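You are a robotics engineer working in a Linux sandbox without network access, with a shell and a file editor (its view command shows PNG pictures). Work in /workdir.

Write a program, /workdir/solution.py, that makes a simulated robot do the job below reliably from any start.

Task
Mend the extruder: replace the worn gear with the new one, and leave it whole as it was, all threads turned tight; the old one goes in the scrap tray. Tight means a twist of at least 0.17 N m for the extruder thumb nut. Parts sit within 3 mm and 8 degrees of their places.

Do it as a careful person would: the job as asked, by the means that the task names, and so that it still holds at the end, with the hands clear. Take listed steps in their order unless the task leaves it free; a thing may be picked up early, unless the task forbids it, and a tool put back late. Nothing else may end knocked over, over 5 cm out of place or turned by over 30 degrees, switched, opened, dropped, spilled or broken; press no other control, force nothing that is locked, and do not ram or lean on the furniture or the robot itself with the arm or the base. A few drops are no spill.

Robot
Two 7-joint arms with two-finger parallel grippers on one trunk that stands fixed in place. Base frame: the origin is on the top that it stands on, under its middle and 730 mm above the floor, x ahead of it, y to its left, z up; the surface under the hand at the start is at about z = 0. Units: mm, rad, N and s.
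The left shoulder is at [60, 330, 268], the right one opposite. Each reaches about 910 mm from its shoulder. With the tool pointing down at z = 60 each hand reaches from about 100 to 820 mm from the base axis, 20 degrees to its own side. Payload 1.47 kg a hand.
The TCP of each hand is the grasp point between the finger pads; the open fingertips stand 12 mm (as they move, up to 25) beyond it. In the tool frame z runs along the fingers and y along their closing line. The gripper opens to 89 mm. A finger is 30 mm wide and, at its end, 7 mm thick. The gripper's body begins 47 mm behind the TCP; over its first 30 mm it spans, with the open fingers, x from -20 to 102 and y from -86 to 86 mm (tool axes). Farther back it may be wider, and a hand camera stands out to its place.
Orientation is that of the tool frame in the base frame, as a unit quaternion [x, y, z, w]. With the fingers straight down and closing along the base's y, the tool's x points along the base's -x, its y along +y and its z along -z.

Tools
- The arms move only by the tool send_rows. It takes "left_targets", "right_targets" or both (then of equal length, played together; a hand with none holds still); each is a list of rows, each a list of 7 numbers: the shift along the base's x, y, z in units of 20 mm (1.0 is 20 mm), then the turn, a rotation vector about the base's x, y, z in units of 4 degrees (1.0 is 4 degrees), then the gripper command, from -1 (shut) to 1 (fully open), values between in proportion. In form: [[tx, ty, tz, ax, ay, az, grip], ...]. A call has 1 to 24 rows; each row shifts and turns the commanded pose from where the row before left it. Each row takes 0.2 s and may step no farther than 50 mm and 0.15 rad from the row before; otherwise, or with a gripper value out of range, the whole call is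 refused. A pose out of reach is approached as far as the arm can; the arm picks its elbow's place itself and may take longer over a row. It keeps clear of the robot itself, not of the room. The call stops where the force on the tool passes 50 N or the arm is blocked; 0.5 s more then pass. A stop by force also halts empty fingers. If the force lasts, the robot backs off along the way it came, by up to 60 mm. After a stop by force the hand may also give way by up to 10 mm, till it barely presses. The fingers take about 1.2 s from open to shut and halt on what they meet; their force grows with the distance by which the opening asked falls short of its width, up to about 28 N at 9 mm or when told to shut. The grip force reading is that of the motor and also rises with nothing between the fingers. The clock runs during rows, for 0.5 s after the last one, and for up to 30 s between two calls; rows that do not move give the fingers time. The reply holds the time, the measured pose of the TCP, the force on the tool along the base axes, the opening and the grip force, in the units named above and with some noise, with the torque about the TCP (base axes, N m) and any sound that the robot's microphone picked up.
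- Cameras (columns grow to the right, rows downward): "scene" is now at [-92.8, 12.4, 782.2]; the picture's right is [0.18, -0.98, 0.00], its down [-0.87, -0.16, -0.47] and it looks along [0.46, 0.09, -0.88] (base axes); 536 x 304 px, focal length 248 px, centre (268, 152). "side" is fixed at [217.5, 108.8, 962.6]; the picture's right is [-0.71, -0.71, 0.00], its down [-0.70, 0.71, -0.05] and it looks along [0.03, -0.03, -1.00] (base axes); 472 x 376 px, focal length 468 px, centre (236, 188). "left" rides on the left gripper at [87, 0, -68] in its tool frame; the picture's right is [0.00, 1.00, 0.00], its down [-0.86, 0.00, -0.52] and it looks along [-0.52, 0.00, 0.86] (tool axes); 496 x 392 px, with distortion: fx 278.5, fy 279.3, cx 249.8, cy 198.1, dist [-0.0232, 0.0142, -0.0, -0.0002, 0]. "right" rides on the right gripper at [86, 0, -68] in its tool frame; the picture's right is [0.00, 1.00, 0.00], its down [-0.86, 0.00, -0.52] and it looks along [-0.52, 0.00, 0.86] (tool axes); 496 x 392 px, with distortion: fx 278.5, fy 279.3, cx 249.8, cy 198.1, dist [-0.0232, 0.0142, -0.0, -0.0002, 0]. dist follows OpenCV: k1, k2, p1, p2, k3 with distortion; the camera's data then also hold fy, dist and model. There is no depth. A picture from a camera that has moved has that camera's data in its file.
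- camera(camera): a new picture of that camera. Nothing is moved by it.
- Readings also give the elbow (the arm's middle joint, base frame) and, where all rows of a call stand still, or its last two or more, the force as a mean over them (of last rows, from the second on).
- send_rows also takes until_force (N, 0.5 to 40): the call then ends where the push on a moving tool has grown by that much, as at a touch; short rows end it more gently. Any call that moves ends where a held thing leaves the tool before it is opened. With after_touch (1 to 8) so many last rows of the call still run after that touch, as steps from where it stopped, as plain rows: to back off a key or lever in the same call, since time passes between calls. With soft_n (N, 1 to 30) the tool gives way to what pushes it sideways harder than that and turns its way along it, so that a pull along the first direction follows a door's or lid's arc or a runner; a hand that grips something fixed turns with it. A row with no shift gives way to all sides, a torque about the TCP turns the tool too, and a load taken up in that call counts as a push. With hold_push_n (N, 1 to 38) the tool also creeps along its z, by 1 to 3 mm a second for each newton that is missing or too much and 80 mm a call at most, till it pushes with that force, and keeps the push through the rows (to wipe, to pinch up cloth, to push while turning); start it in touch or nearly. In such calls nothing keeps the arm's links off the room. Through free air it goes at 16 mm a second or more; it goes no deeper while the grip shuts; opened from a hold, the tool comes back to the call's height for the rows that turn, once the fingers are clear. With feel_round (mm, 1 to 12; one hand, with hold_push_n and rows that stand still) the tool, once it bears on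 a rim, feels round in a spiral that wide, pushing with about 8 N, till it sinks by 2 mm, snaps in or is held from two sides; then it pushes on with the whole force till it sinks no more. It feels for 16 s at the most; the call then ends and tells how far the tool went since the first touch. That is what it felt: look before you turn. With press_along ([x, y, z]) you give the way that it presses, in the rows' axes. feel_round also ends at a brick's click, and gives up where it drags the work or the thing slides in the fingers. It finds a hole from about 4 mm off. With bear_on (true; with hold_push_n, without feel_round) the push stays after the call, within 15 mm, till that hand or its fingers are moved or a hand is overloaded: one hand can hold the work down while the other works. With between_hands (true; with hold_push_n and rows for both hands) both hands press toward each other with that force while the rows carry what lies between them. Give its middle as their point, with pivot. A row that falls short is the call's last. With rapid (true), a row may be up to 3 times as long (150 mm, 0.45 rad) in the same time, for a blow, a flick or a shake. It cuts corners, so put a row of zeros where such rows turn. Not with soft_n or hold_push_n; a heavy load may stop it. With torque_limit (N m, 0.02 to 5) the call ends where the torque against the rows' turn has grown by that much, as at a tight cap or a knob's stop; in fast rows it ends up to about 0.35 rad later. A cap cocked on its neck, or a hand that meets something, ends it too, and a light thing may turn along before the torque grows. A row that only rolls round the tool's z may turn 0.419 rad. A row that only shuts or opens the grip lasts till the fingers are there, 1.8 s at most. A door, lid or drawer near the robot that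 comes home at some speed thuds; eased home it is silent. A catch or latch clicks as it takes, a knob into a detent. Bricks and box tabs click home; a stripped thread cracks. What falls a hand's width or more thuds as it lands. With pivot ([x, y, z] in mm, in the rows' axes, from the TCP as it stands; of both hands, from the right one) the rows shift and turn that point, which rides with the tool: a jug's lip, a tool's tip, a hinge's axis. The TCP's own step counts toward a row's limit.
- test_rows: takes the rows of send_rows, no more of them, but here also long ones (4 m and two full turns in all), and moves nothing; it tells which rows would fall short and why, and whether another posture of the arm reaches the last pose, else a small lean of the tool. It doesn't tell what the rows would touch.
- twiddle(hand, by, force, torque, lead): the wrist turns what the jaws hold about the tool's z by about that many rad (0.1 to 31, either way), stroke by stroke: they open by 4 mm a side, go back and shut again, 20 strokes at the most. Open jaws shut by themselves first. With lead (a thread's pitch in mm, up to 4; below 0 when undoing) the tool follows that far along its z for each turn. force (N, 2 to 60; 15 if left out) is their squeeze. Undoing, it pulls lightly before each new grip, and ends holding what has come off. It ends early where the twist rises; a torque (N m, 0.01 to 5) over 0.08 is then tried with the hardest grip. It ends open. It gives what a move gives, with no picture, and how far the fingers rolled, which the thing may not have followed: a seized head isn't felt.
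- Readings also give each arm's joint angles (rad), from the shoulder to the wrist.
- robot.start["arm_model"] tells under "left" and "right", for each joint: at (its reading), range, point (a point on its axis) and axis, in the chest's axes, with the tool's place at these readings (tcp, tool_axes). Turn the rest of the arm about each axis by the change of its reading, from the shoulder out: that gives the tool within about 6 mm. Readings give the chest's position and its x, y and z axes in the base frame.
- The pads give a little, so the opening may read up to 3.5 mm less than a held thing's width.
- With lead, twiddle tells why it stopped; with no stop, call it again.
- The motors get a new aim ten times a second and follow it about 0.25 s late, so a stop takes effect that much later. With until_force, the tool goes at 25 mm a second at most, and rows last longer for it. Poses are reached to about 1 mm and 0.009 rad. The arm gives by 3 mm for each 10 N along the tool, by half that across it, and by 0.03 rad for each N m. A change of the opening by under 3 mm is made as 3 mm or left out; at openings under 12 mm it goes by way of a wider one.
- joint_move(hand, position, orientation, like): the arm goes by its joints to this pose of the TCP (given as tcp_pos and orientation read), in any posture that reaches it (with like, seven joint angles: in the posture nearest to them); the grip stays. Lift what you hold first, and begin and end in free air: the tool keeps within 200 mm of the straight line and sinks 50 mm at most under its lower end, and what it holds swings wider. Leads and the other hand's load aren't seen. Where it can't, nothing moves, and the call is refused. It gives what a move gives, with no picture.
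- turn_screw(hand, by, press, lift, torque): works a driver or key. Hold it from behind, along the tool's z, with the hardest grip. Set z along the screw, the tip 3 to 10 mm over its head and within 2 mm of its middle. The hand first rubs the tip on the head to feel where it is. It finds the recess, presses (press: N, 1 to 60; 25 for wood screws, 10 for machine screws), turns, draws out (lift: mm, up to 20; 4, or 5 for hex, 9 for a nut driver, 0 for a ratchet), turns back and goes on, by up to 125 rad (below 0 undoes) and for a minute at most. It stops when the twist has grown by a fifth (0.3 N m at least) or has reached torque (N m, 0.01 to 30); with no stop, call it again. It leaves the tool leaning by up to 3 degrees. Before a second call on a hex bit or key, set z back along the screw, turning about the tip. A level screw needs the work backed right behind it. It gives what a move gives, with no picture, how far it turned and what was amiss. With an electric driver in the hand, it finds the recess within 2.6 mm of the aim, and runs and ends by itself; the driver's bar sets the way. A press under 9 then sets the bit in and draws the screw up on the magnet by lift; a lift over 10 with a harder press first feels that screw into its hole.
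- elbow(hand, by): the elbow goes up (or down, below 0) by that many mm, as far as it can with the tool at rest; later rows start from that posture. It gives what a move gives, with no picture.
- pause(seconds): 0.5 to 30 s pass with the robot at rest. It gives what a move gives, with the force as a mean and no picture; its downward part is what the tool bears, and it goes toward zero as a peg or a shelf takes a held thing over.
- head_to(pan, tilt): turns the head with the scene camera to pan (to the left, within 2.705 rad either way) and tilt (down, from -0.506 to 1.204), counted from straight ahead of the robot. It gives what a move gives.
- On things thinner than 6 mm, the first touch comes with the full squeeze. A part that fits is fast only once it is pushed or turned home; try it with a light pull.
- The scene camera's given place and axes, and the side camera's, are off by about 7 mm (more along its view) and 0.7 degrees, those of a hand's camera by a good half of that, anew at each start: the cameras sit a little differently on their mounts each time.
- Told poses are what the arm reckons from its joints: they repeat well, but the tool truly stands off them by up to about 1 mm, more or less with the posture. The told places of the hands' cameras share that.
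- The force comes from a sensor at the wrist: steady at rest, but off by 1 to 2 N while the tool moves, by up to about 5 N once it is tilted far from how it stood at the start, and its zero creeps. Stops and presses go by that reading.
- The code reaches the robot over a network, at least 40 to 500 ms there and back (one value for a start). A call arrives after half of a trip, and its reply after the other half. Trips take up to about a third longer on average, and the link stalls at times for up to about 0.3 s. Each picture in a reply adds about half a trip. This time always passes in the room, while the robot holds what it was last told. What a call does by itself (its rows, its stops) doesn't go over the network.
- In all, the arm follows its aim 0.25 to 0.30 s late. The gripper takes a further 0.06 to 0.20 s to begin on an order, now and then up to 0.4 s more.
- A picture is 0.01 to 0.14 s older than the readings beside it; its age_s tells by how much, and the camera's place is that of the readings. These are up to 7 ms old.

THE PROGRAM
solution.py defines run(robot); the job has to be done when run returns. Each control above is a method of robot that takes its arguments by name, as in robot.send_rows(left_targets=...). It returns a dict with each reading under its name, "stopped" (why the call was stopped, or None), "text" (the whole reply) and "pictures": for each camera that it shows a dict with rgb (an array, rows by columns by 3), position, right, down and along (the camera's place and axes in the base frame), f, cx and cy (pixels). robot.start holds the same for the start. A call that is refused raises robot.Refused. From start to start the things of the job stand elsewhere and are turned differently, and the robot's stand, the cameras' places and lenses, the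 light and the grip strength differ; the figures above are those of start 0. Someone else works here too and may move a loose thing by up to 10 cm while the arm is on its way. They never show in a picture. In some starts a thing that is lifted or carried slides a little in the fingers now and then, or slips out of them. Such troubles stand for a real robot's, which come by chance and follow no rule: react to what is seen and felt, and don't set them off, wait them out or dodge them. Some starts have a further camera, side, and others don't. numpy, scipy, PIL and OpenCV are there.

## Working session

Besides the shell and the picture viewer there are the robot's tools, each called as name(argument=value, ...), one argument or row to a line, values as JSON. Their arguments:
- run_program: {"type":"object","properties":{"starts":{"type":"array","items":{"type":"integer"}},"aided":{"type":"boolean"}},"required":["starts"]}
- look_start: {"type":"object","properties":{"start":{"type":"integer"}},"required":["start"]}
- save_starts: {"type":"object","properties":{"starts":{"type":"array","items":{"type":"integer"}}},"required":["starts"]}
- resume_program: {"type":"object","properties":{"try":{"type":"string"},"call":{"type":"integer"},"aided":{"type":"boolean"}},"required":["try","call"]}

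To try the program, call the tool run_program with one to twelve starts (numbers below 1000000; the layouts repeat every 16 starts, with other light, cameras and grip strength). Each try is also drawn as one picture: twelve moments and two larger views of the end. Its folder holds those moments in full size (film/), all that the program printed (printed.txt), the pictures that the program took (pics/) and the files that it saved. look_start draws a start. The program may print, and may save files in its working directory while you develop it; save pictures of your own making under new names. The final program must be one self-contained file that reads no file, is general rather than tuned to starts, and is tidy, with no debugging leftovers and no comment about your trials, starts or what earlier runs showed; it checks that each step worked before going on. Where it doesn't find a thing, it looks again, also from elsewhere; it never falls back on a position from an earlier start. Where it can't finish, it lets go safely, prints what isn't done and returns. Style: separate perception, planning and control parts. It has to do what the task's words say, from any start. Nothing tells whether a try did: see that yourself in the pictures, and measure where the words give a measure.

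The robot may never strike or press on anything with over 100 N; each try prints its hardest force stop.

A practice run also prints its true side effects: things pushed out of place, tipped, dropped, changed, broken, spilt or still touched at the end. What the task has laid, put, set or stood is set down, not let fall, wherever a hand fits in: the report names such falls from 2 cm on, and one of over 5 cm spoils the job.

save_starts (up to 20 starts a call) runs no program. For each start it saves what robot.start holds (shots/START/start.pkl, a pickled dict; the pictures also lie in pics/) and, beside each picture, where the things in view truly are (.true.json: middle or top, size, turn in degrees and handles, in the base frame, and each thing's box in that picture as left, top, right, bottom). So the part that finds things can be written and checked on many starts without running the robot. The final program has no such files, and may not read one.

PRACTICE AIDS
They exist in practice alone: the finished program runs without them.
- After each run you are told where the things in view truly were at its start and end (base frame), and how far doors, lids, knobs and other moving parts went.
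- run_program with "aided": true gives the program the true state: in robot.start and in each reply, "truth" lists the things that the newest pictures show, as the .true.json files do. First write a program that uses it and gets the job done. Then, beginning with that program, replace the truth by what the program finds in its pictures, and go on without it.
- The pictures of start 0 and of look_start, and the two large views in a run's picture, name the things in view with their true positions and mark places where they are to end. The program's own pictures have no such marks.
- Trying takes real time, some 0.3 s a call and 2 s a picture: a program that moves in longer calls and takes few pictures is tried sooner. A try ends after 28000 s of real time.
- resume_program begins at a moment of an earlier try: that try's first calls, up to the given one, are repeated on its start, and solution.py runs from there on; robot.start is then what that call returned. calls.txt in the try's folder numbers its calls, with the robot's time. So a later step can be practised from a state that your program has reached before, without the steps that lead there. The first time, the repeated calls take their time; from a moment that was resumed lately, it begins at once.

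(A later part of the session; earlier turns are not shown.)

View /workdir/runs/028_start140/film.png

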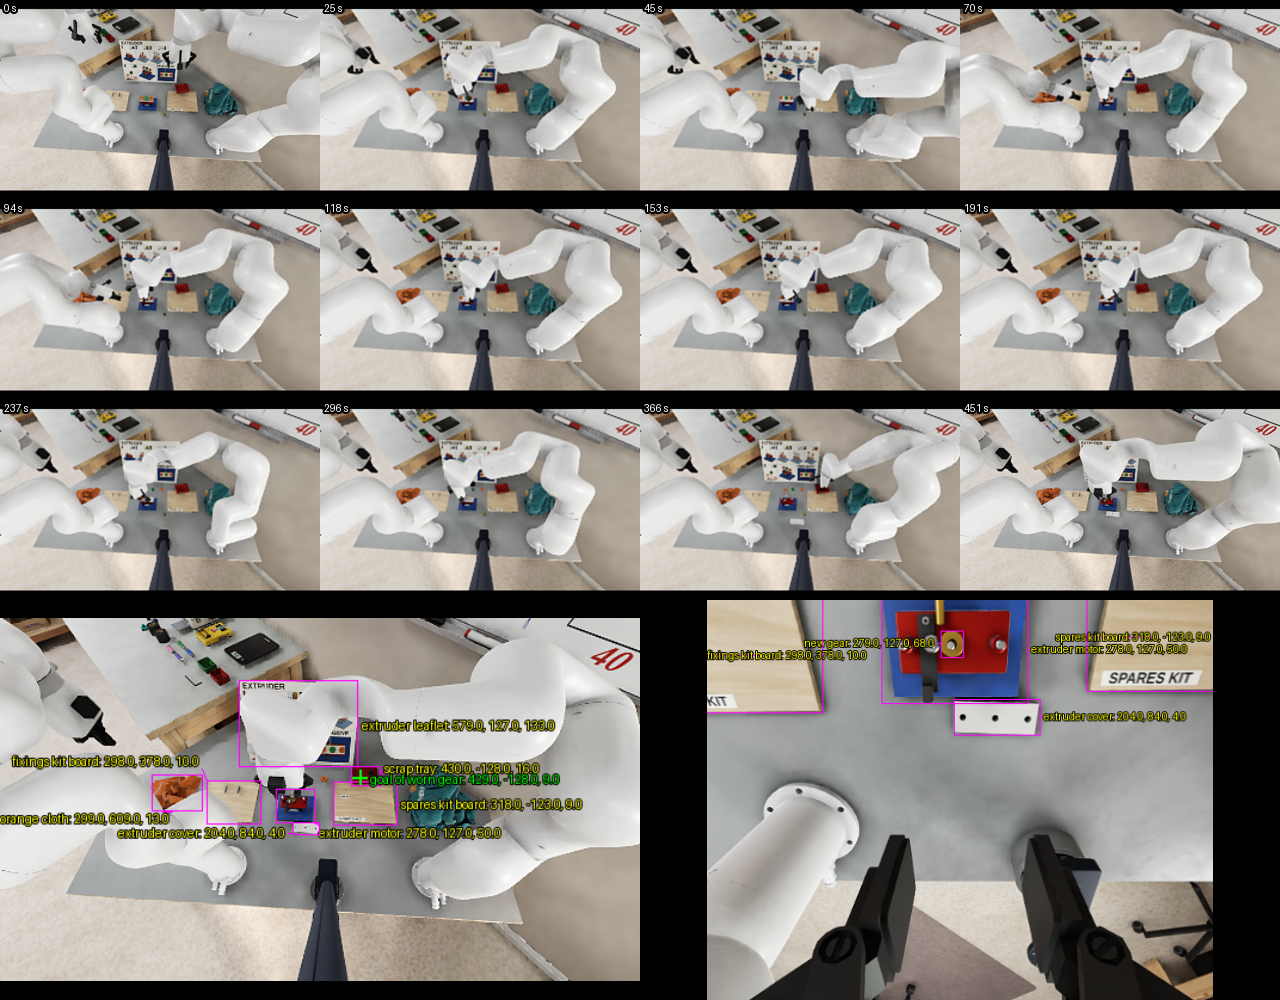

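```bash
cd /workdir; cat src/a_head.py src/b_geometry.py
```

```text
"""Replaces the extruder's worn gear with the new one.

The right hand takes off the spinner, the thumb nuts and the cover, puts the worn gear in the scrap
tray, fits the new gear and builds the extruder up again. The left hand holds the extruder down while
the spinner is pulled off. Lengths are in mm, forces in N, angles in degrees unless said otherwise.
"""
import re
from contextlib import suppress
from dataclasses import dataclass, field
from functools import cached_property, lru_cache, partial
from itertools import chain

import cv2
import numpy as np
from scipy.spatial.transform import Rotation

# ======================================================================================
# Geometry: poses, and the shapes of the things and of the hand
# ======================================================================================

UP = np.array([0., 0., 1.])


def heading(angle):
    return np.array([np.cos(np.radians(angle)), np.sin(np.radians(angle)), 0.])


def bearing(vector):
    return float(np.degrees(np.arctan2(vector[1], vector[0])))


def wrap(angle, period=360.):
    return (angle + period / 2) % period - period / 2


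def turn(axis, angle):
    return Rotation.from_rotvec(np.radians(angle) * np.asarray(axis, float)).as_matrix()


def unit(vectors):
    return vectors / np.maximum(np.linalg.norm(vectors, axis=-1, keepdims=True), 1e-9)


def apart(a, b):
    """Distance between two points as seen from above."""
    return float(np.hypot(a[0] - b[0], a[1] - b[1]))


class Pose:
    """A place and three axes (the columns of a rotation matrix)."""

    def __init__(self, place=(0., 0., 0.), axes=None):
        self.place = np.array(place, float)
        self.axes = np.eye(3) if axes is None else np.array(axes, float)

    def __matmul__(self, other):
        return Pose(self.outer(other.place), self.axes @ other.axes)

    def inverse(self):
        return Pose(-self.place @ self.axes, self.axes.T)

    def outer(self, points):
        return np.asarray(points, float) @ self.axes.T + self.place

    def inner(self, points):
        return (np.asarray(points, float) - self.place) @ self.axes

    def shifted(self, by):
        return Pose(self.place + by, self.axes)

    def raised(self, by):
        return self.shifted(by * UP)

    def at_height(self, z):
        return self.raised(z - self.place[2])

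    def spun(self, angle):
        """Turned about its own z."""
        return Pose(self.place, self.axes @ turn(UP, angle))

    def nudged(self, step):
        """Shifted by step[:3] and turned by step[3:], both in its own axes."""
        return self @ Pose(step[:3], Rotation.from_rotvec(step[3:], degrees=True).as_matrix())

    def differs(self, other):
        """By how much, as the distance plus the angle between the two."""
        angle = np.degrees(Rotation.from_matrix(self.axes.T @ other.axes).magnitude())
        return float(np.linalg.norm(self.place - other.place) + angle)

    @property
    def yaw(self):
        return bearing(self.axes[:, 0])

    @property
    def tilt(self):
        return float(np.degrees(np.arccos(np.clip(self.axes[2, 2], -1., 1.))))


def upright(place, yaw=0.):
    return Pose(place, turn(UP, yaw))


def rectangle(length, width):
    corners = np.array([[1, -1], [1, 1], [-1, 1], [-1, -1], [1, -1]]) * [length / 2, width / 2]
    sides = [np.linspace(a, b, int(np.linalg.norm(b - a) / 2.5) + 1, endpoint=False)
             for a, b in zip(corners, corners[1:])]
    return np.vstack(sides)


def circle(radius, lobes=0, depth=0., count=48):
    angles = np.linspace(0., 2 * np.pi, count, endpoint=False)
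    radii = radius - depth * np.abs(np.sin(lobes * angles / 2)) ** 1.2
    return radii[:, None] * np.c_[np.cos(angles), np.sin(angles)]


class Prism:
    """An outline drawn out along z. With a colour, its contour is looked for in pictures."""

    def __init__(self, outline, bottom, top, colour=None, at=(0., 0.)):
        self.outline = outline + at
        self.bottom, self.top, self.colour = bottom, top, colour
        along = unit(np.roll(self.outline, -1, 0) - self.outline)
        self.middles = (np.roll(self.outline, -1, 0) + self.outline) / 2
        self.tangents = np.c_[along, np.zeros(len(along))]
        self.normals = np.cross(self.tangents, UP)
        hull = cv2.approxPolyDP(cv2.convexHull(self.outline.astype(np.float32)), 0.25, True)[:, 0]
        sides = unit(np.cross(np.c_[np.roll(hull, -1, 0) - hull, np.zeros(len(hull))], UP))
        self.corners = np.array([[x, y, z] for x, y in hull for z in (bottom, top)])
        self.middle = (self.corners.min(0) + self.corners.max(0)) / 2
        self.radius = np.linalg.norm(self.corners - self.middle, axis=1).max()
        self.planes = np.vstack([sides, UP, -UP])
        self.offsets = np.r_[(sides[:, :2] * hull).sum(1), top, -bottom]

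    def distance(self, points):
        """How far the points lie outside; a little too low off the edges."""
        return (points @ self.planes.T - self.offsets).max(-1)

    def hides(self, points, eye, margin):
        """Which of the points have the prism, grown by the margin, between them and the eye."""
        outside = points @ self.planes.T - self.offsets - margin
        change = (eye - points) @ self.planes.T
        crossing = -outside / np.where(np.abs(change) < 1e-9, 1e-9, change)
        enters = np.where(change < 0, crossing, 0.).max(1).clip(0., None)
        leaves = np.where(change >= 0, crossing, 1.).min(1).clip(None, 1.)
        return enters < leaves

    def contour(self, eye):
        """Points, tangents and outward directions of the contour that the eye sees."""
        facing = ((eye[:2] - self.middles) * self.normals[:, :2]).sum(1) > 0
        points, tangents, outward = [], [], []
        for z, normal in ((self.top, UP), (self.bottom, -UP)):
            rim = facing != ((eye[2] - z) * normal[2] > 0)
            points.append(np.c_[self.middles[rim], np.full(rim.sum(), z)])
            tangents.append(self.tangents[rim])
            outward.append(unit(self.normals[rim] + normal))
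        heights = np.arange(self.bottom + 1., self.top - 0.5, 1.5)
        ahead, sight = self.outline.mean(0) - eye[:2], self.outline - eye[:2]
        angles = np.arctan2(sight @ [-ahead[1], ahead[0]], sight @ ahead)
        if np.ptp(angles) < 2.:
            for i, side in ((angles.argmax(), 1.), (angles.argmin(), -1.)):
                points.append(np.c_[np.tile(self.outline[i], (len(heights), 1)), heights])
                tangents.append(np.tile(UP, (len(heights), 1)))
                outward.append(np.tile(side * unit(np.cross(UP, [*sight[i], 0.])), (len(heights), 1)))
        points, tangents, outward = map(np.vstack, (points, tangents, outward))
        clear = ~self.hides(points + 1.6 * outward, eye, -0.2)
        return points[clear], tangents[clear], outward[clear]


class Hole:
    """The mouth of a bore in a face that looks up (side 1) or down (side -1)."""
    colour = 'dark'

    def __init__(self, radius, z, side=1, at=(0., 0.)):
        self.ring = Prism(circle(radius, count=24), z, z, at=at)
        self.z, self.side = z, side

    def hides(self, points, eye, margin):
        return np.zeros(len(points), bool)

    def contour(self, eye):
        points = np.c_[self.ring.middles, np.full(len(self.ring.middles), self.z)]
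        open_to_view = unit(eye - points)[:, 2] * self.side > 0.35
        return points[open_to_view], self.ring.tangents[open_to_view], self.ring.normals[open_to_view]


@dataclass(frozen=True, eq=False)
class Shape:
    """A loose thing about its middle; it looks the same again after a turn by period about its z."""
    colour: str
    length: float
    width: float
    height: float
    period: float
    pieces: list

    @cached_property
    def body(self):
        return Prism(self.pieces[0].outline, -self.height / 2, self.height / 2)


STUDS = (36., -36.)
SPINNER = Shape('green', 25., 25., 15., 60., [Prism(circle(13., 6, 1.8), -7.5, 7.5, 'green'), Hole(2.6, -7.5, -1)])
NUT = Shape('orange', 25., 25., 13., 30.,
            [Prism(circle(12.5, 12, 0.9, 72), -3.6, 6.4, 'orange'), Hole(3., 6.4), Hole(3., -6.5, -1)])
COVER = Shape('white', 92., 34., 8., 180., [Prism(rectangle(92., 34.2), -4., 4., 'white')]
              + [Hole(3.3, 4., at=(x, 0.)) for x in (0., *STUDS)])
NEW_GEAR = Shape('brass', 18., 18., 20., 0.,
                 [Prism(circle(9.), -2., 10., 'brass'), Prism(circle(8.5), -9.8, -2., 'brass'),
                  Hole(2.6, 10.), Hole(2.6, -10., -1)])
WORN_GEAR = Shape('dark', 18., 18., 20., 0., [Prism(circle(9.), -10., 10., 'dark')])
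TRAY = Shape('red', 100., 80., 22., 180., [Prism(rectangle(100., 80.), -11., 11., 'red')])
TRAY_FLOOR = -7.
TRAY_WALLS = [Prism(rectangle(100., 80.), -11., TRAY_FLOOR),
              *[Prism(rectangle(100., 3.), -11., 11., at=(0., y)) for y in (38.5, -38.5)],
              *[Prism(rectangle(3., 80.), -11., 11., at=(x, 0.)) for x in (48.5, -48.5)]]

SHAFT_TOP = 99.
THREAD, PITCH = 6., 1.
FOOT = Prism(rectangle(130., 100.), 0., 12.)
BASE = Prism(rectangle(130.2, 100.2), 11., 12., 'blue')
LEVER_KNOB = np.array([-17., -39., 76.])
EXTRUDER = [BASE,
            Prism(rectangle(90.5, 44.4), 53.7, 57.7, 'red'),
            Prism(rectangle(52., 52.), 12., 24.),
            Prism(rectangle(43., 43.), 24., 54.),
            Prism(rectangle(14., 68.), 58., 64., at=(-17., -14.)),
            Prism(rectangle(12., 16.), 58., 76., at=LEVER_KNOB[:2]),
            Prism(rectangle(6., 30.), 61., 68., at=(-7., 28.)),
            *[Prism(circle(3.), 58., SHAFT_TOP, at=(x, 0.)) for x in (0., *STUDS)],
            *[Prism(circle(5.5), 58., 80., at=(x, 0.)) for x in STUDS]]


def mounted(pieces, pose=None):
    return [(piece, pose or Pose()) for piece in pieces]


TRUNK = [Prism(circle(45.), 0., 600.), *[Prism(circle(65.), 0., 330., at=(60., y)) for y in (330., -330.)]]
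WRIST = np.array([0., 0., -245.])
WRIST_OFFSET = 76.
WRIST_SWEEP = np.vstack([WRIST + np.c_[circle(WRIST_OFFSET + 58. * np.cos(angle)), np.full(48, 58. * np.sin(angle))]
                         for angle in np.radians([-60., -30., 0., 30., 60., 90.])])
HAND_BULK = Prism(rectangle(220., 180.), -340., -25., at=(30., 0.))


def tip_reach(opening):
    """How far the fingertips stand beyond the TCP."""
    return float(np.interp(opening, (0., 18., 25., 34., 45., 60., 89.), (24.6, 25.3, 25.3, 24.7, 23.5, 21., 12.3)))


def hand_pose(place, yaw, lean=0.):
    """Fingers down, camera opposite to the heading yaw; leaning towards that heading lifts the camera."""
    return Pose(place, turn(UP, yaw) @ turn((0., 1., 0.), 180. + lean))


def hand_yaw(tool):
    return bearing(tool.axes[:, 1]) - 90.


@lru_cache
def finger_pieces(opening):
    """Both fingers with their links, in the tool's axes."""
    tip = tip_reach(opening)
    steps = ((7.5, -18., 0.), (13., -45., -17.), (27., -60., -41.), (45., -75., -55.))
    return [Prism(rectangle(29., thickness), tip + back, tip + front, at=(0., side * (opening + thickness) / 2))
            for side in (1., -1.) for thickness, back, front in steps]


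@lru_cache
def hand_pieces(opening):
    """The whole hand, in the tool's axes."""
    body = Prism(rectangle(44., min(opening + 100., 172.)), -77., -47.)
    camera = Prism(rectangle(104., 60.), -100., -47., at=(52., 0.))
    return [*finger_pieces(opening), body, camera, Prism(circle(50.), -260., -77.)]
```

```bash
cd /workdir; cat src/e_plan.py src/f_arm.py
```

```text
# ======================================================================================
# Planning: routes, and choices of poses for a hand as lists of (cost, pose)
# ======================================================================================

CARRY = 150.
ABOVE_ALL = 320.
FARTHEST = 520.


@lru_cache
def hand_points(opening):
    """Points all over the hand, in the tool's axes; closest together on the fingertips."""
    points = []
    for piece in hand_pieces(opening):
        spacing = 3. if piece.top > 0. else 12.
        ring = piece.outline[::int(spacing / 3)]
        for z in np.linspace(piece.bottom, piece.top, int(min(piece.top - piece.bottom, 90.) / (spacing + 2.)) + 2):
            points.append(np.c_[ring, np.full(len(ring), z)])
        for share in (0.3, 0.65):
            points.append(np.c_[share * ring + (1 - share) * ring.mean(0), np.full(len(ring), piece.top)])
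    return np.vstack(points)


def room(scene, points, solids):
    """How far the points stay from the table and the solids, and how far also from what is only mapped.

    Heights are known best and count fourfold. Clutter, whose height is unknown, counts as a steep heap.
    """
    ground = scene.ground
    z, to_clutter = points[:, 2], ground.at(ground.to_clutter, points)
    sure = 4. * z.min()
    for piece, pose in [*solids, *mounted(TRUNK)]:
        near = points[np.linalg.norm(points - pose.outer(piece.middle), axis=1) < piece.radius + 15.]
        sure = piece.distance(pose.inner(near)).min(initial=sure)
    boards = np.maximum(ground.at(ground.to_wood, points), 4. * (z - BOARD_TOP))
    heaps = np.maximum(to_clutter, (z - np.minimum(25. - 2. * to_clutter, 260.)) / 2)
    return sure, min(sure, boards.min(), heaps.min())


def gaps(scene, tool, opening, solids):
    return room(scene, tool.outer(hand_points(round(opening))), solids)


def wrist_risk(scene, tool):
    """What a lean costs for bringing the wrist's joint, which may stand out to any side, down near things."""
    points = tool.outer(WRIST_SWEEP)
    low = points[points[:, 2] < CARRY]
    gap = room(scene, low.clip([-np.inf, -np.inf, 15.]), scene.solids())[1] if len(low) else np.inf
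    return 4. * min(max(20. - gap, 0.), 30.)


def with_risk(scene, options, opening, solids, wanted=12., least=-2.):
    """Adds to each cost what the lack of room costs, and leaves out the poses that would hit a solid."""
    rooms = [gaps(scene, pose, opening, solids) for _, pose in options]
    return [(cost + (12. * max(1. - likely / wanted, 0.)) ** 2, pose)
            for (cost, pose), (sure, likely) in zip(options, rooms) if sure > least]


def outwards(points):
    """How far points lie out from the robot, ahead of it or to its right."""
    return np.hypot(points[..., 0], np.minimum(points[..., 1], 0.))


def overreach(tool, opening):
    """How far the hand stands out past the working space, where walls and furniture aren't mapped."""
    corners = np.vstack([piece.corners for piece in hand_pieces(round(opening))])
    return max(outwards(tool.outer(corners)).max() - FARTHEST, 0.)


def strain(tool, opening, shoulder, least_span):
    """What a pose costs for overreaching, for stretching the arm, for folding it till its elbow swings out,
    or for leaning towards the shoulder till the wrist's joint, which lies beside the tool's axis, hangs low."""
    wrist = tool.outer(WRIST)
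    span, level_span = np.linalg.norm(wrist - shoulder), apart(wrist, shoulder)
    joint_height = wrist[2] + WRIST_OFFSET * tool.axes[:, 2] @ heading(bearing(shoulder - wrist))
    return ((overreach(tool, opening) / 4.) ** 2 + ((span - np.clip(span, least_span, 600.)) / 10.) ** 2
            + (max(0.75 * least_span - level_span, 0.) / 10.) ** 2 + (max(88. - joint_height, 0.) / 1.5) ** 2)


def overhead(pose, height=CARRY):
    return pose.at_height(max(pose.place[2], height))


def rolls(start, angle, step=94.):
    """Poses that turn a hand with its fingers down by that angle about the vertical."""
    return [start.spun(-part) for part in np.linspace(0., angle, int(abs(angle) / step) + 2)[1:]]


def swing(shoulder, start, end):
    """How far the whole arm turns about its shoulder between two places."""
    return wrap(bearing(end - shoulder) - bearing(start - shoulder))


def routes(scene, start, goal, twist, opening, shoulder, other_hand, cramped):
    """Ways up, across and down, with the wrist's twist made at the goal, at the start or at a hub."""
    solids = [*scene.solids(), (HAND_BULK, other_hand)]
    least = min(5., *(gaps(scene, overhead(end), opening, solids)[1] for end in (start, goal)))
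    farthest = max(overreach(end, opening) for end in (start, goal)) + 30.
    for height in (CARRY, ABOVE_ALL):
        first, last = overhead(start, height), overhead(goal, height)
        hub = np.array([340., 0.3 * shoulder[1], max(first.place[2], 200.)])
        for place in sorted((last.place, first.place, hub), key=cramped):
            turning = hand_pose(place, hand_yaw(start) + swing(shoulder, start.place, place))
            route = [first, turning, *rolls(turning, twist), last, goal]
            passed = [pose for a, b in zip(route, route[1:-1]) for pose in steps(a, b, 40., 30.)]
            if all(gaps(scene, pose, opening, solids)[1] >= least and overreach(pose, opening) <= farthest
                   for pose in passed):
                yield route


def steps(start, end, stride, rate=None):
    """Even steps from pose to pose; the hand may roll about its own z faster than it turns otherwise."""
    shift = end.place - start.place
    spin = Rotation.from_matrix(start.axes.T @ end.axes).as_rotvec(degrees=True)
    rolling = np.linalg.norm(shift) < 0.2 and np.linalg.norm(spin[:2]) < 0.01
    count = int(max(np.linalg.norm(shift) / stride, np.linalg.norm(spin) / (rate or (23.6 if rolling else 8.3)))) + 1
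    return [Pose(start.place + share * shift, start.nudged([0., 0., 0., *(share * spin)]).axes)
            for share in np.arange(1, count + 1) / count]


def viewing_poses(scene, point, height, opening, used=()):
    """Poses from which the hand's camera sees a point, best from another side than the poses used."""
    options, solids = [], scene.solids()
    for lift, cost in ((0., 0.), (55., 25.), (max(ABOVE_ALL - height, 110.), 70.)):
        back = max(0.4 * (height + lift - point[2]) - 60., 0.)
        for yaw in range(0, 360, 30):
            pose = hand_pose([*(point - back * heading(yaw))[:2], height + lift], yaw)
            alike = sum(max(1. - abs(wrap(yaw - hand_yaw(other))) * len(used) ** 0.6 / 170., 0.) for other in used)
            eye = pose.outer((86., 0., -68.))
            hidden = any(piece.hides(at.inner([point]), at.inner(eye), 4.)[0] for piece, at in solids
                         if piece.distance(at.inner(point)) > 4.) and point[2] < 40.
            options.append((cost + 100. * alike + 40. * hidden, pose))
    return with_risk(scene, options, opening, solids)


def open_width(part):
    return part.shape.width + 12.


def grasp_poses(scene, part):
    """Grasps from above. A part that lies is best taken with its top towards the camera and off the pads'
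    middle, since the hand can then lean over to stand it up."""
    pose, tips = scene.pose_of(part), part.tips
    if part.state == SEATED:
        yaws = [(0., pose.yaw + a) for a in range(0, 360, 30 if part.shape is NUT else 180)]
        offsets = [(0., 0.)]
    elif pose.tilt < 8. or part.shape is COVER:
        yaws = [(0.1 * abs(wrap(a, 180.)) * (part.shape is SPINNER), pose.yaw + a)
                for a in range(0, 360, 180 if part.shape is COVER else 15)]
        offsets = [(0., 0.), (25., 4.), (25., -4.), (50., 8.), (50., -8.)]
    else:
        tips = max(-5., lowest(part, pose) + 3. - pose.place[2])
        away = bearing(-pose.axes[:, 2])
        yaws = [(0., away), (90., away + 180.), (130., away + 90.), (130., away - 90.)]
        yaws = [(0., a) for a in range(0, 360, 30)] if pose.tilt > 172. else yaws
        offsets = [(0., 9.), (10., 11.), (10., 7.), (90., 0.), (100., -8.)]
    middle = pose.place + (tips + tip_reach(part.shape.width)) * UP
    return [(first + second, hand_pose(middle - offset * heading(yaw), yaw))
            for first, yaw in yaws for second, offset in offsets]


def held_squarely(part):
    """Whether a held part can go on its seat as it is; a nut has to lie on the axis that the hand rolls about."""
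    return (FLIP @ part.pose).tilt < 8. and (part.shape is not NUT or np.hypot(*part.pose.place[:2]) < 2.)


def seating_poses(scene, part):
    """Poses that bring a held part to its seat, best turned as it was."""
    seat, period = scene.extruder @ part.seat, part.shape.period
    if part.shape in (COVER, SPINNER):
        natural = seat.yaw - (hand_pose((0., 0., 0.), 0.) @ part.pose).yaw
        yaws = [(60. * (spin != 0.), natural + spin) for spin in np.arange(0., 360., period)]
    else:
        yaws = [(0., seat.yaw + a) for a in range(0, 360, 30 if part.shape is NUT else 180)]
    return [(cost, hand_pose(seat.place - hand_pose((0., 0., 0.), yaw).outer(part.pose.place), yaw))
            for cost, yaw in yaws]


def free_spots(scene, part, shoulders):
    """Bare places near the extruder with room all around, and where the hand may turn as it likes."""
    cells, radius, least = GRID[::5, ::5].reshape(-1, 3), part.shape.width / 2, part.shape.length / 2 + 10.
    cells = cells[scene.ground.at(scene.ground.to_covered, cells) > least]
    bare = scene.ground.at(scene.ground.to_covered, cells) - radius
    costs = 0.08 * np.linalg.norm(cells - scene.extruder.place, axis=1) + 1.5 * (30. - bare).clip(0.)
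    for piece, pose in scene.solids(without=[part]) + scene.strays:
        gap = piece.distance(pose.inner(cells + pose.outer(piece.middle)[2] * UP))
        costs += 2. * ((60. if piece is FOOT else 35.) + radius - gap).clip(0.) + 1000. * (gap < least)
    own, other = (np.linalg.norm((cells - shoulder)[:, :2], axis=1) for shoulder in shoulders)
    costs += 0.5 * np.clip([own - 560., 330. - own], 0., None).sum(0)
    costs += np.clip([220. - np.linalg.norm(cells, axis=1), outwards(cells) - 450., 290. - other], 0., None).sum(0)
    costs += 0.3 * (70. - scene.ground.at(scene.ground.to_clutter, cells)).clip(0.)
    spots = []
    while len(spots) < 16 and costs.min(initial=1000.) < 1000.:
        spots.append((costs.min(), cells[costs.argmin()]))
        costs = costs + 1000. * (np.linalg.norm(cells - spots[-1][1], axis=1) < 35.)
    return spots


def set_down_poses(scene, part, spots, right_it):
    """Poses that rest a held part on one of the spots, with the hand leaning if that stands the part up.

    The hand leans no more than it must for the part to tip the rest of the way when it is let go.
    """
    top = part.pose.axes[:, 2]
    needed = np.degrees(np.arctan2(top[0], -top[2]))
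    enough = np.interp(needed % 360., (0., 45., 90., 120.), (0., 45., 60., 68.))
    lean = enough if needed > 0. or needed < -160. else needed * (needed > -20.)
    leans = [(0., lean), (150., 0.)] if right_it and abs(top[1]) < 0.5 and abs(needed) > 3. else [(0., 0.)]
    options = []
    for first, lean in leans:
        for yaw in range(0, 360, 30):
            tool = hand_pose((0., 0., 0.), yaw, lean)
            held = tool @ part.pose
            options += [(first + second, tool.shifted(spot - [*held.place[:2], lowest(part, held)]))
                        for second, spot in spots]
    return [(cost + wrist_risk(scene, pose), pose)
            for cost, pose in with_risk(scene, options, open_width(part), scene.solids())]


def scrapping_poses(scene, part):
    """Poses that rest a held part in the tray; where that overhangs its board, on the side that doesn't."""
    spots = [(0.4 * np.hypot(x, y), scene.tray.outer((x, y, TRAY_FLOOR)))
             for x, y in ((0., 0.), (18., 0.), (-18., 0.), (0., 10.), (0., -10.))]
    borne = [(cost + max(scene.ground.at(scene.ground.to_covered, spot), -70.), spot) for cost, spot in spots]
    return set_down_poses(scene, part, borne, False)


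def holding_poses(scene, shoulder, working_hand):
    """Poses in which shut fingers bear on the extruder's base, as far in from its edge as there is room."""
    spots = [(-min(65. - abs(x), 50. - abs(y)), scene.extruder.outer((x, y, BASE.top)))
             for x in (-54., -46., -38., 0., 38., 46., 54.) for y in (-39., 0., 39.) if abs(x) + abs(y) > 0.]
    solids = [(piece, pose) for piece, pose in scene.solids() if piece is not FOOT] + working_hand
    homeward, options = bearing(shoulder - scene.extruder.place), []
    for yaw in [yaw for yaw in scene.extruder.yaw + np.arange(0., 360., 30.) if abs(wrap(yaw - homeward)) < 120.]:
        for lean, twist in ((50., 90.), (50., -90.), (35., 90.), (35., -90.), (28., 180.), (16., 180.)):
            tool = hand_pose((0., 0., 0.), yaw, lean).spun(twist)
            tips = tool.outer(np.vstack([piece.corners for piece in finger_pieces(0.)]))
            contact = tips[tips[:, 2] < tips[:, 2].min() + 0.5].mean(0)
            wrist = scene.extruder.place - 300. * tool.axes[:, 2]
            awkward = 0.15 * abs(wrap(yaw - homeward)) + 0.2 * max(220. - wrist[0], 0.)
            poses = [(cost + awkward, tool.shifted(spot - contact)) for cost, spot in spots]
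            roomy = [option for option in with_risk(scene, poses, 0., solids, 6., 4.)
                     if gaps(scene, option[1].raised(8.), 0., solids)[0] > 3.]
            options += sorted(roomy, key=lambda option: option[0])[:1]
    return options


def backed_off(pose):
    """Where a leaning hand comes in from."""
    return pose.shifted(140. * heading(bearing(-pose.axes[:, 2])) + 60. * UP)
# ======================================================================================
# Control: one arm
# ======================================================================================

class Setback(Exception):
    """A step went wrong in a way that another try may mend."""


class NoWay(Setback):
    """None of the poses in question can be reached."""


class Arm:
    """Moves one hand along poses. aim is the pose last commanded, and tool the one measured."""

    def __init__(self, robot, side, least_span):
        self.robot, self.side, self.least_span = robot, side, least_span
        self.partner, self.sounds = None, ''
        self.read(robot.start)
        self.aim, self.asked = self.tool, self.opening
        model = robot.start['arm_model'][side]
        self.shoulder = np.add(robot.start['chest position'], model['point'][0])
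        self.sense = -np.sign(self.tool.axes[:, 2] @ model['axis'][-1])
        self.shunned, self.chosen, self.bumps = [], None, []

    def read(self, reply):
        place, quaternion, self.force, self.torque, self.joints, self.elbow = (
            np.array(reply[f'{self.side}_{name}'])
            for name in ('tcp_pos', 'orientation', 'wrist_force', 'ft_torque', 'joint angles', 'elbow'))
        self.tool, self.opening = Pose(place, Rotation.from_quat(quaternion).as_matrix()), reply[f'{self.side}_width']
        self.stopped, self.text = reply['stopped'] or '', reply['text']
        self.sounds += ' '.join(re.findall(r'heard: .*', self.text))

    @property
    def wound(self):
        """How far the wrist stands from its middle, anticlockwise as seen from above."""
        return self.sense * np.degrees(self.joints[-1])

    def rows(self, poses):
        """The rows that lead through the poses, in whole tenths of a millimetre, and where they end."""
        rows, last = [], self.aim
        for pose in poses:
            shift = np.round(pose.place - last.place, 1)
            spin = Rotation.from_matrix(pose.axes @ last.axes.T).as_rotvec(degrees=True)
            rows.append([float(v) for v in (*(shift / 20.), *(spin / 4.), np.clip(self.asked / 44.5 - 1., -1., 1.))])
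            last = Pose(last.place + shift, pose.axes)
        return {f'{self.side}_targets': rows}, last

    def reach(self, poses):
        """How many of the poses the arm would get to, one after the other."""
        short = re.search(r'fall short: rows? (\d+)', self.robot.test_rows(**self.rows(poses)[0])['text'])
        return int(short.group(1)) - 1 if short else len(poses)

    def send(self, poses, **options):
        """Plays the poses as rows; false if the arm stopped or fell short."""
        for first in range(0, len(poses), 24):
            rows, end = self.rows(poses[first:first + 24])
            self.read(self.robot.send_rows(**rows, **options))
            if "lies on the row's line" in self.text:
                way = unit(end.place - self.aim.place)
                self.aim = Pose(self.aim.place + way * (way @ (self.tool.place - self.aim.place)), end.axes)
                return False
            if self.stopped or 'out of reach' in self.text or 'hold_push_n' in options:
                self.aim = self.tool
                return False
            self.aim = end
        return True

    def way(self, poses, stride):
        legs = zip((self.aim, *poses), poses)
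        return [pose for a, b in legs if a.differs(b) > 0.05 for pose in steps(a, b, stride)]

    def move(self, *poses, stride=45., **options):
        return self.send(self.way(poses, stride), **options)

    def halted(self):
        return Setback(f'the {self.side} hand was stopped on its way ({self.stopped or "out of reach"})')

    def check_links(self):
        """Makes sure that the arm leant on nothing in the last move; if it did, the place is noted."""
        if re.search(f'{self.side} [a-z ]+ leant on', self.text):
            self.bumps.append(self.tool)
            raise Setback(f'the {self.side} arm leant on something')

    def go(self, *poses, stride=45., **options):
        """A move that nothing ought to stop."""
        through = self.move(*poses, stride=stride, **options)
        self.check_links()
        if not through:
            raise self.halted()

    def cramped(self, place):
        return apart(place, self.shoulder) < 0.75 * self.least_span

    def follow(self, route, stride):
        """Goes along a route, in short stages where the elbow tends to swing out."""
        way = self.way(route, stride)
        awkward = any(pose.tilt < 125. or self.cramped(pose.place) for pose in way)
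        stage = 3 if awkward else 24
        for first in range(0, len(way), stage):
            if not self.send(way[first:first + stage]):
                self.retreat(way)
            if awkward:
                self.raise_elbow()

    def retreat(self, way):
        """Gives up a way; if the arm has met something, it notes the place and goes back as it came."""
        setback = self.halted()
        if re.search('blocked|force', self.stopped):
            self.bumps.append(self.tool)
            got = np.argmin([pose.differs(self.tool) for pose in way])
            self.move(*map(overhead, way[:got][::-1]), stride=20.)
        raise setback

    def raise_elbow(self):
        """With the hand in free air, brings the elbow back up if it has swung out."""
        sideways = heading(bearing(self.tool.outer(WRIST) - self.shoulder) + 90.)
        if self.tool.place[2] > CARRY - 5. and abs((self.elbow - self.shoulder) @ sideways) > 110.:
            self.read(self.robot.elbow(hand=self.side, by=300.))
            self.aim = self.tool

    def straighten(self):
        """With the hand upright in free air, puts the arm right if it has swung out or wound round."""
        if self.tool.tilt < 170. or self.tool.place[2] < CARRY - 5.:
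            return
        here, ahead = self.aim, bearing(self.tool.place - self.shoulder)
        self.raise_elbow()
        if abs(self.joints[2]) > 1.5 and self.move(overhead(here, ABOVE_ALL + 30.), stride=20.):
            with suppress(self.robot.Refused):
                self.read(self.robot.joint_move(
                    hand=self.side, position=self.tool.place.tolist(),
                    orientation=Rotation.from_matrix(self.tool.axes).as_quat().tolist(),
                    like=[float(np.radians(ahead)), 0., 0., 2., 0., 1.2, float(self.joints[-1])]))
                self.aim = self.tool
        self.move(here, stride=20.)

    def true_to(self, goal):
        """The aim that makes up for how far sideways the tool now hangs off its aim."""
        return goal.shifted(((self.aim.place - self.tool.place) * [1., 1., 0.]).clip(-1.5, 1.5))

    def grip(self, opening):
        self.asked = opening
        self.send([self.aim])

    def roll(self, angle, rate=23.6, rise=0., **options):
        """Rolls anticlockwise as seen from above; returns how far the hand turned, and whether it got through."""
        wound, yaw = self.wound, hand_yaw(self.tool)
        shares = np.linspace(0., 1., int(abs(angle) / rate) + 2)[1:]
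        through = self.send([self.aim.spun(-share * angle).raised(share * rise) for share in shares], **options)
        roughly = self.wound - wound
        return roughly + wrap(hand_yaw(self.tool) - yaw - roughly), through

    def roll_limits(self):
        """How far the wrist can be wound either way, so that the hand can stay at this place and rise from it."""
        limits = []
        for way in (-1., 1.):
            room = max(155. - way * self.wound, 0.)
            poses = rolls(self.aim, way * room, 15.)
            reached = min(self.reach(poses), self.reach([overhead(pose) for pose in (self.aim, *poses)]) - 1)
            limits.append(self.wound + way * room * (1. if reached == len(poses) else max(reached - 1, 0) / len(poses)))
        return limits

    def wound_at(self, goal):
        """How the wrist would be wound at the goal."""
        turned = hand_yaw(goal) - hand_yaw(self.aim)
        return wrap(self.wound + turned - swing(self.shoulder, self.aim.place, goal.place))

    def travel(self, scene, options, stop=overhead):
        """Takes the cheapest pose that the arm can reach, goes as far as stop(pose), and returns the pose."""
        def cost(option):
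            wound = self.wound_at(option[1])
            return (option[0] + 0.03 * abs(wound - self.wound) + max(abs(wound) - 125., 0.) + self.dislike(option[1])
                    + strain(option[1], self.opening, self.shoulder, self.least_span))

        for _, goal in sorted(options, key=cost)[:40]:
            twist = self.wound_at(stop(goal)) - self.wound
            for route in routes(scene, self.aim, stop(goal), twist, self.opening, self.shoulder, self.partner.tool,
                                self.cramped):
                reached = self.reach([*route, goal])
                if reached > len(route):
                    self.chosen = goal
                    self.follow(route, 15. if overreach(goal, self.opening) > 25. else 45.)
                    self.straighten()
                    if self.tool.differs(self.aim) > 2.5:
                        self.aim = self.tool
                        self.go(route[-1])
                    return goal
                if reached >= len(route) - 1:
                    break
        self.make_room()
        raise NoWay(f'the {self.side} hand finds no clear way to its goal')

    def make_room(self):
        """If the hand is clear of the work but can't rise freely, moves it away from the other arm."""
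        if self.tool.place[2] > CARRY - 18. and not self.reach([overhead(self.aim, ABOVE_ALL)]):
            away = heading(bearing(self.tool.place - self.partner.shoulder))
            self.move(overhead(self.aim.shifted(70. * away)), stride=12., until_force=5.)

    def shun(self):
        """Makes the goal last chosen less likely to be chosen again."""
        self.shunned += [] if self.chosen is None else [self.chosen]

    def dislike(self, goal):
        """What a goal costs for being like one that was shunned, or near a place where the arm met something."""
        turns = [abs(wrap(hand_yaw(goal) - hand_yaw(pose))) for pose in self.shunned]
        repeats = [goal.differs(pose) < 20. for pose in self.shunned]
        nearness = [max(120. - apart(goal.outer(WRIST), bump.outer(WRIST)), 0.) for bump in self.bumps]
        return 6. * sum(angle < 25. for angle in turns) + 40. * sum(repeats) + 3. * sum(nearness)

    def bear_down(self, force):
        """From a touch, sinks in small steps until the hand pushes that hard; the push then stays."""
        zero = self.force[2]
        for _ in range(16):
            self.go(self.aim.raised(-0.7))
            if self.force[2] - zero > force:
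                return
        raise Setback(f'the {self.side} hand finds nothing firm to bear on')

    def pull(self, most, zero):
        """Draws upwards in small steps; true once that goes freely, false if it takes more than most."""
        start, load = self.tool, 0.
        for _ in range(30):
            self.go(self.aim.raised(np.clip(0.25 * (most - load), 0.6, 2.5)))
            load, risen = zero - self.force[2], self.tool.place[2] - start.place[2]
            if risen > 2.5 and load < min(most, 4.):
                return True
            if load > most or risen > 5.:
                break
        self.go(self.aim.at_height(start.place[2]), stride=1.5)
        return False
```

```bash
cd /workdir; cat src/h_fitter.py src/i_job.py
```

```text
# ======================================================================================
# Control: handling the parts
# ======================================================================================

TOUCH = 4.
LIGHT_PULL = 4.5
TIGHT, TIGHT_ENOUGH = 0.24, 0.185


class Fitter:
    """The right hand handles the parts; the left one waits aside, or holds the extruder down."""

    def __init__(self, robot):
        self.scene = Scene()
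        self.hand, self.helper = Arm(robot, 'right', least_span=350.), Arm(robot, 'left', least_span=200.)
        self.hand.partner, self.helper.partner = self.helper, self.hand
        self.scout = Scout(robot, self.scene, self.hand)
        self.unloaded = self.span = 0.

    # ---- taking and leaving

    def approach(self, part, plan, watch, hover):
        """Comes to hover over the best pose of a plan, planning afresh after each look; returns that pose."""
        hand, scene = self.hand, self.scene
        room = 12. if part.state == LOOSE else 4.
        goal = hand.travel(scene, with_risk(scene, plan(scene, part), hand.opening, scene.solids(without=[part]), room))
        for height, stride in ((hover + 5., 20.), (hover, 2.5)):
            watch(part)
            planned, goal = goal, min((pose for _, pose in plan(scene, part)), key=goal.differs)
            if goal.differs(planned) > 20.:
                raise Setback(f'the {part.name} needs another grasp than was planned')
            hand.go(hand.true_to(goal.raised(height)), stride=stride)
        return goal

    def lower(self, goal, beyond=0., force=TOUCH, stride=2.5):
        """Lowers the hand until it touches or is that far beyond the goal; returns how far over the goal it is."""
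        self.hand.move(self.hand.true_to(goal.raised(-beyond)), stride=stride, until_force=force)
        self.hand.check_links()
        if 'blocked' in self.hand.stopped:
            raise self.hand.halted()
        return self.hand.tool.place[2] - goal.place[2]

    def grips(self, part):
        """Whether the part is between the fingers; if it isn't, it counts as lost."""
        there = self.hand.opening > self.span - 5. and 'left the tool' not in self.hand.stopped
        if not there:
            part.state, part.pose = LOST, self.scene.pose_of(part, self.hand.tool)
        return there

    def check_grip(self, part):
        if not self.grips(part):
            raise Setback(f'the {part.name} is not between the fingers')

    def shut_on(self, part):
        self.unloaded = self.hand.force[2]
        self.hand.grip(0.)
        self.check_grip(part)
        if self.hand.opening > self.span + 5.:
            raise Setback(f'the fingers met something wider than the {part.name}')

    def grasp(self, part):
        """Shuts the fingers on a part where it sits or lies, and returns its pose in the tool's frame."""
        self.hand.grip(open_width(part))
        hover = part.shape.height / 2 - part.tips + (14. if part.state == LOOSE else 8.)
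        goal = self.approach(part, grasp_poses, self.scout.watch, hover)
        self.lower(goal.raised(4.))
        if self.lower(goal) > 3.:
            raise Setback(f'the fingers met something beside the {part.name}')
        in_hand = self.hand.tool.inverse() @ self.scene.pose_of(part)
        self.span = part.shape.height if abs(in_hand.axes[1, 2]) > 0.8 else part.shape.width
        self.shut_on(part)
        return Pose(in_hand.place * [1., 0., 1.], in_hand.axes)

    def lift(self, part, in_hand):
        part.state, part.pose, part.outline = HELD, in_hand, None
        self.scene.fit_held(part, self.scout.look())
        self.hand.go(overhead(self.hand.aim), stride=12.)
        self.check_grip(part)

    def take(self, part):
        """Gets a part into the hand, from wherever it is."""
        if part.state == LOST:
            self.scout.find_part(part)
        if part.state != HELD:
            in_hand = self.grasp(part)
            if part.state == SEATED:
                (self.unscrew if part.shape is NUT else self.draw_off)(part)
            self.lift(part, in_hand)

    def set_down(self, part, goal):
        """Lowers the held part towards the goal until it rests, and lets go."""
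        hand = self.hand
        height = self.lower(goal, 12., 3.)
        self.check_grip(part)
        if not -11. < height < 14.:
            raise Setback(f'the {part.name} did not come to rest where it should')
        pose = hand.tool @ part.pose
        if pose.tilt < 35.:
            foot = upright(pose.outer(-part.shape.height / 2 * UP), pose.yaw)
            pose = foot.at_height(lowest(part, goal @ part.pose) + part.shape.height / 2)
        hand.grip(open_width(part))
        part.state, part.pose = LOOSE, pose
        hand.go(hand.aim.raised(35.), stride=10.)

    def park(self, part):
        """Sets the held part down on a free spot, upright if possible, and looks how it lies."""
        hand, scene = self.hand, self.scene
        for _ in range(3):
            spots = free_spots(scene, part, (hand.shoulder, self.helper.shoulder))
            goal = hand.travel(scene, set_down_poses(scene, part, spots, True))
            if not scene.note_strays(self.scout.look(), (goal @ part.pose).place, part.shape.length / 2 + 32.):
                break
        hand.go(goal.raised(22.), stride=30. if goal.tilt > 150. else 8.)
        self.set_down(part, goal)
        if not scene.track_loose(part, self.scout.look()):
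            part.state = LOST
            self.scout.find_part(part)

    def withdraw(self):
        """Raises the hand, having let go of anything but a part that it is known to carry."""
        hand = self.hand
        if not any(part.state == HELD and self.grips(part) for part in self.scene.parts) and hand.asked == 0.:
            hand.grip(hand.opening + 12.)
        hand.move(overhead(hand.aim), stride=12.)
        hand.straighten()

    # ---- the left hand

    def rest_helper(self):
        helper = self.helper
        if helper.tool.place[2] < CARRY:
            helper.move(helper.aim.raised(8.), backed_off(helper.aim), stride=10.)
        rest = hand_pose([*(helper.shoulder[:2] + [240., 270.]), ABOVE_ALL + 10.], -90.)
        helper.travel(self.scene, [(0., rest), (10., rest.spun(-45.))])

    def hold_down(self):
        """The left hand comes in from the side and bears on the extruder's base."""
        helper, scene = self.helper, self.scene
        helper.grip(0.)
        working_hand = mounted(hand_pieces(round(self.hand.opening)), self.hand.tool)
        goal = helper.travel(scene, holding_poses(scene, helper.shoulder, working_hand), backed_off)
        helper.go(goal.raised(8.), stride=5., until_force=8.)
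        helper.move(helper.true_to(goal.raised(-8.)), stride=2., until_force=TOUCH)
        if abs(helper.tool.place[2] - goal.place[2]) > 5.:
            raise Setback("the left hand did not meet the extruder's base")
        helper.bear_down(20.)

    # ---- undoing and fastening

    def draw_off(self, part):
        """Pulls a part loose; unless it comes easily, the left hand holds the extruder down."""
        if not self.hand.pull(LIGHT_PULL, self.unloaded):
            try:
                self.hold_down()
                if not self.hand.pull(40., self.unloaded):
                    raise Setback(f'the {part.name} does not come off')
            finally:
                self.rest_helper()
        self.check_grip(part)

    def roll_limits(self):
        limits = self.hand.roll_limits()
        if limits[1] - limits[0] < 60.:
            raise Setback('the hand has no room to turn the nut')
        return limits

    def turn_nut(self, nut, angle, limits, rate=23.6, **guard):
        """Turns a nut along its thread, gripping it anew at the wrist's limit; false if the guard stops it."""
        hand, way = self.hand, np.sign(angle)
        fresh, end = limits if way > 0 else limits[::-1]
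        while way * angle > 0.1:
            if way * (end - hand.wound) < min(way * angle, 15.):
                hand.grip(nut.shape.width + 9.)
                hand.roll(fresh - hand.wound)
                self.shut_on(nut)
            stroke = way * min(way * angle, way * (end - hand.wound))
            climb = np.diff(np.clip([nut.rise, nut.rise + stroke / 360. * PITCH], 0., THREAD))[0]
            turned, through = hand.roll(stroke, rate, climb, **guard)
            self.check_grip(nut)
            angle, nut.rise = angle - stroke, nut.rise + turned / 360. * PITCH
            if not through and 'torque' not in hand.stopped:
                raise Setback(f'the hand could not turn the {nut.name}')
            if not through:
                return False
        return True

    def unscrew(self, nut):
        limits = self.roll_limits()
        self.turn_nut(nut, 30., limits, rate=5.)
        self.turn_nut(nut, max(THREAD - nut.rise, 0.) / PITCH * 360. + 120., limits)
        for _ in range(8):
            nut.rise = THREAD
            if self.hand.pull(LIGHT_PULL, self.unloaded):
                return
            self.turn_nut(nut, 240., limits)
        raise Setback(f'the {nut.name} does not come off its stud')

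    def tighten(self, nut, limits):
        """Turns on degree by degree while the twist grows, and returns the greatest twist."""
        most = 0.
        for count in range(36):
            self.turn_nut(nut, -1., limits)
            most = max(most, self.hand.torque[2])
            if most >= TIGHT or (count >= 7 and most < 0.07):
                break
        return most

    def screw_on(self, nut):
        """Runs the nut down its thread, slowly where it is due to seat, and tightens it."""
        limits = self.roll_limits()
        self.hand.go(self.hand.aim.raised(-1.2))
        for _ in range(10):
            left = nut.rise / PITCH * 360.
            angle, rate = (left - 50., 23.6) if left > 80. else (120., 3.) if left > -40. else (240., 8.)
            runs_freely = self.turn_nut(nut, -angle, limits, rate, torque_limit=0.12)
            twist = 0. if runs_freely else self.tighten(nut, limits)
            if twist >= TIGHT_ENOUGH:
                print(f'The {nut.name} is tight at {twist:.2f} N m.')
                return
        raise Setback(f'the {nut.name} does not get tight')

    def snapped(self):
        return 'snap' in self.hand.sounds or not self.hand.pull(3.5, self.unloaded)

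    def press(self, touch, force):
        """Pushes down from a touch with up to that force, and eases off again."""
        self.lower(touch, 0.7 * force, force, 1.5)
        self.hand.go(self.hand.aim.at_height(self.hand.tool.place[2]), stride=5.)

    def snap_on(self, spinner):
        """Pushes the spinner home in the grip, or else harder with the fingertips on top of it."""
        hand, resting = self.hand, self.hand.aim
        self.press(resting, 30.)
        if self.snapped():
            return
        self.lower(resting, 3.)
        self.withdraw()
        hand.grip(0.)
        top = resting.raised(spinner.shape.height / 2 - spinner.tips)
        hand.go(top.raised(6.), stride=12.)
        self.press(top, 40.)
        self.withdraw()
        self.grasp(spinner)
        if not self.snapped():
            self.lower(hand.aim, 8.)
            raise Setback('the spinner does not snap on')

    # ---- fitting

    def watch_hold(self, part):
        """Looks at the extruder and at the part in the hand, which is taken anew if it has slid."""
        view = self.scout.watch_extruder()
        self.check_grip(part)
        if not self.scene.track_held(part, view):
            self.park(part)
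            raise Setback(f'the {part.name} slid in the fingers')

    def offer(self, part):
        """Brings the held part down over its shaft or stud until it rests, feeling for the bore if it catches."""
        hand = self.hand
        entry = SHAFT_TOP + part.shape.height / 2 - part.seat.place[2]
        goal = self.approach(part, seating_poses, self.watch_hold, entry + 4.).raised(part.rest)
        height = self.lower(goal, 6.)
        self.check_grip(part)
        if height > 3.:
            hand.send([hand.aim] * 3, hold_push_n=8., feel_round=4.)
            height = self.lower(hand.aim.at_height(goal.place[2]), 6.)
            self.check_grip(part)
        if not -5. < height <= 3.:
            raise Setback(f'the {part.name} does not go down on its seat')
        part.state, part.rise = SEATED, part.rest

    def take_squarely(self, part):
        """Takes a loose part, setting it down and taking it anew until it sits right in the fingers."""
        for _ in range(5):
            self.take(part)
            if part.outline is not None and held_squarely(part):
                return
            self.hand.shun()
            self.park(part)
        raise Setback(f'the {part.name} cannot be got upright into the hand')

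    # ---- the steps of the job; each goes on from wherever an earlier try of it has left things

    def prepare(self):
        for arm in (self.helper, self.hand):
            arm.move(overhead(arm.aim, ABOVE_ALL))
        self.rest_helper()
        self.scout.survey()

    def stand_up(self, part):
        """Stands a loose part up if it lies, while the table still has the most room for that."""
        for _ in range(4):
            if part.state == LOOSE and part.pose.tilt < 8.:
                return
            self.remove(part)
        raise Setback(f'the {part.name} does not stand up')

    def remove(self, part):
        self.take(part)
        self.park(part)

    def scrapped(self, part):
        """Looks whether a part that is out of the hand lies in the tray; if it doesn't, it counts as lost."""
        if part.state in (SEATED, HELD):
            return False
        part.state = LOST
        return self.scout.seen_in_tray(part)

    def scrap(self, part):
        if self.scrapped(part):
            return
        self.take(part)
        self.scout.visit_tray()
        self.set_down(part, self.approach(part, scrapping_poses, lambda _: self.scout.watch_tray(), 28.))
        if not self.scrapped(part):
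            raise Setback(f'the {part.name} is not in the tray')

    def install(self, part):
        self.hand.sounds = ''
        if part.state == LOST:
            self.scout.find_part(part)
        if part.state == SEATED:
            self.grasp(part)
        else:
            self.take_squarely(part)
            self.offer(part)
        if part.shape is NUT:
            self.screw_on(part)
        elif part.shape is SPINNER:
            self.snap_on(part)
        else:
            self.lower(self.hand.aim, 5., 6., 1.5)
        part.rise = 0.
        self.withdraw()
        if not self.scout.seen_seated(part):
            part.state, part.pose = LOST, self.scene.pose_of(part)
            raise Setback(f'the {part.name} is not to be seen on its seat')
        if part.rise > 3.:
            self.take(part)
            raise Setback(f'the {part.name} stood too high')
        part.rise = 0.

    def stand_clear(self):
        """Sets down what the hand still holds, and raises the hand."""
        self.withdraw()
        for part in self.scene.parts:
            if part.state == HELD:
                self.park(part)
        self.hand.move(overhead(self.hand.aim, 260.))
# ======================================================================================
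# The job
# ======================================================================================

TRIES = 14


def persist(fitter, step):
    """Tries a step until it works, choosing differently after each setback; false if it never does."""
    for arm in (fitter.hand, fitter.helper):
        arm.shunned, arm.chosen = [], None
    for attempt in range(TRIES):
        try:
            if attempt:
                fitter.withdraw()
            step()
            return True
        except (Setback, ValueError, fitter.hand.robot.Refused) as setback:
            print(f'Setback: {setback}.')
            fitter.hand.shun()
            fitter.helper.shun()
    return False


def run(robot):
    fitter = Fitter(robot)
    scene = fitter.scene
    to_do = [('find the extruder, the tray and the new gear', fitter.prepare),
             ('have the new gear standing ready', partial(fitter.stand_up, scene.new)),
             *[(f'take off the {part.name}', partial(fitter.remove, part))
               for part in (scene.spinner, *scene.nuts, scene.cover)],
             ('put the worn gear in the scrap tray', partial(fitter.scrap, scene.worn)),
             *[(f'fit the {part.name}', partial(fitter.install, part))
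               for part in (scene.new, scene.cover, *scene.nuts, scene.spinner)],
             ('see that the worn gear is still in the tray', partial(fitter.scrap, scene.worn))]
    while to_do and persist(fitter, to_do[0][1]):
        print(f'Done: {to_do.pop(0)[0]}.')
    persist(fitter, fitter.stand_clear)
    print('Not done: ' + '; '.join(name for name, _ in to_do) + '.' if to_do else 'The extruder is mended.')
```

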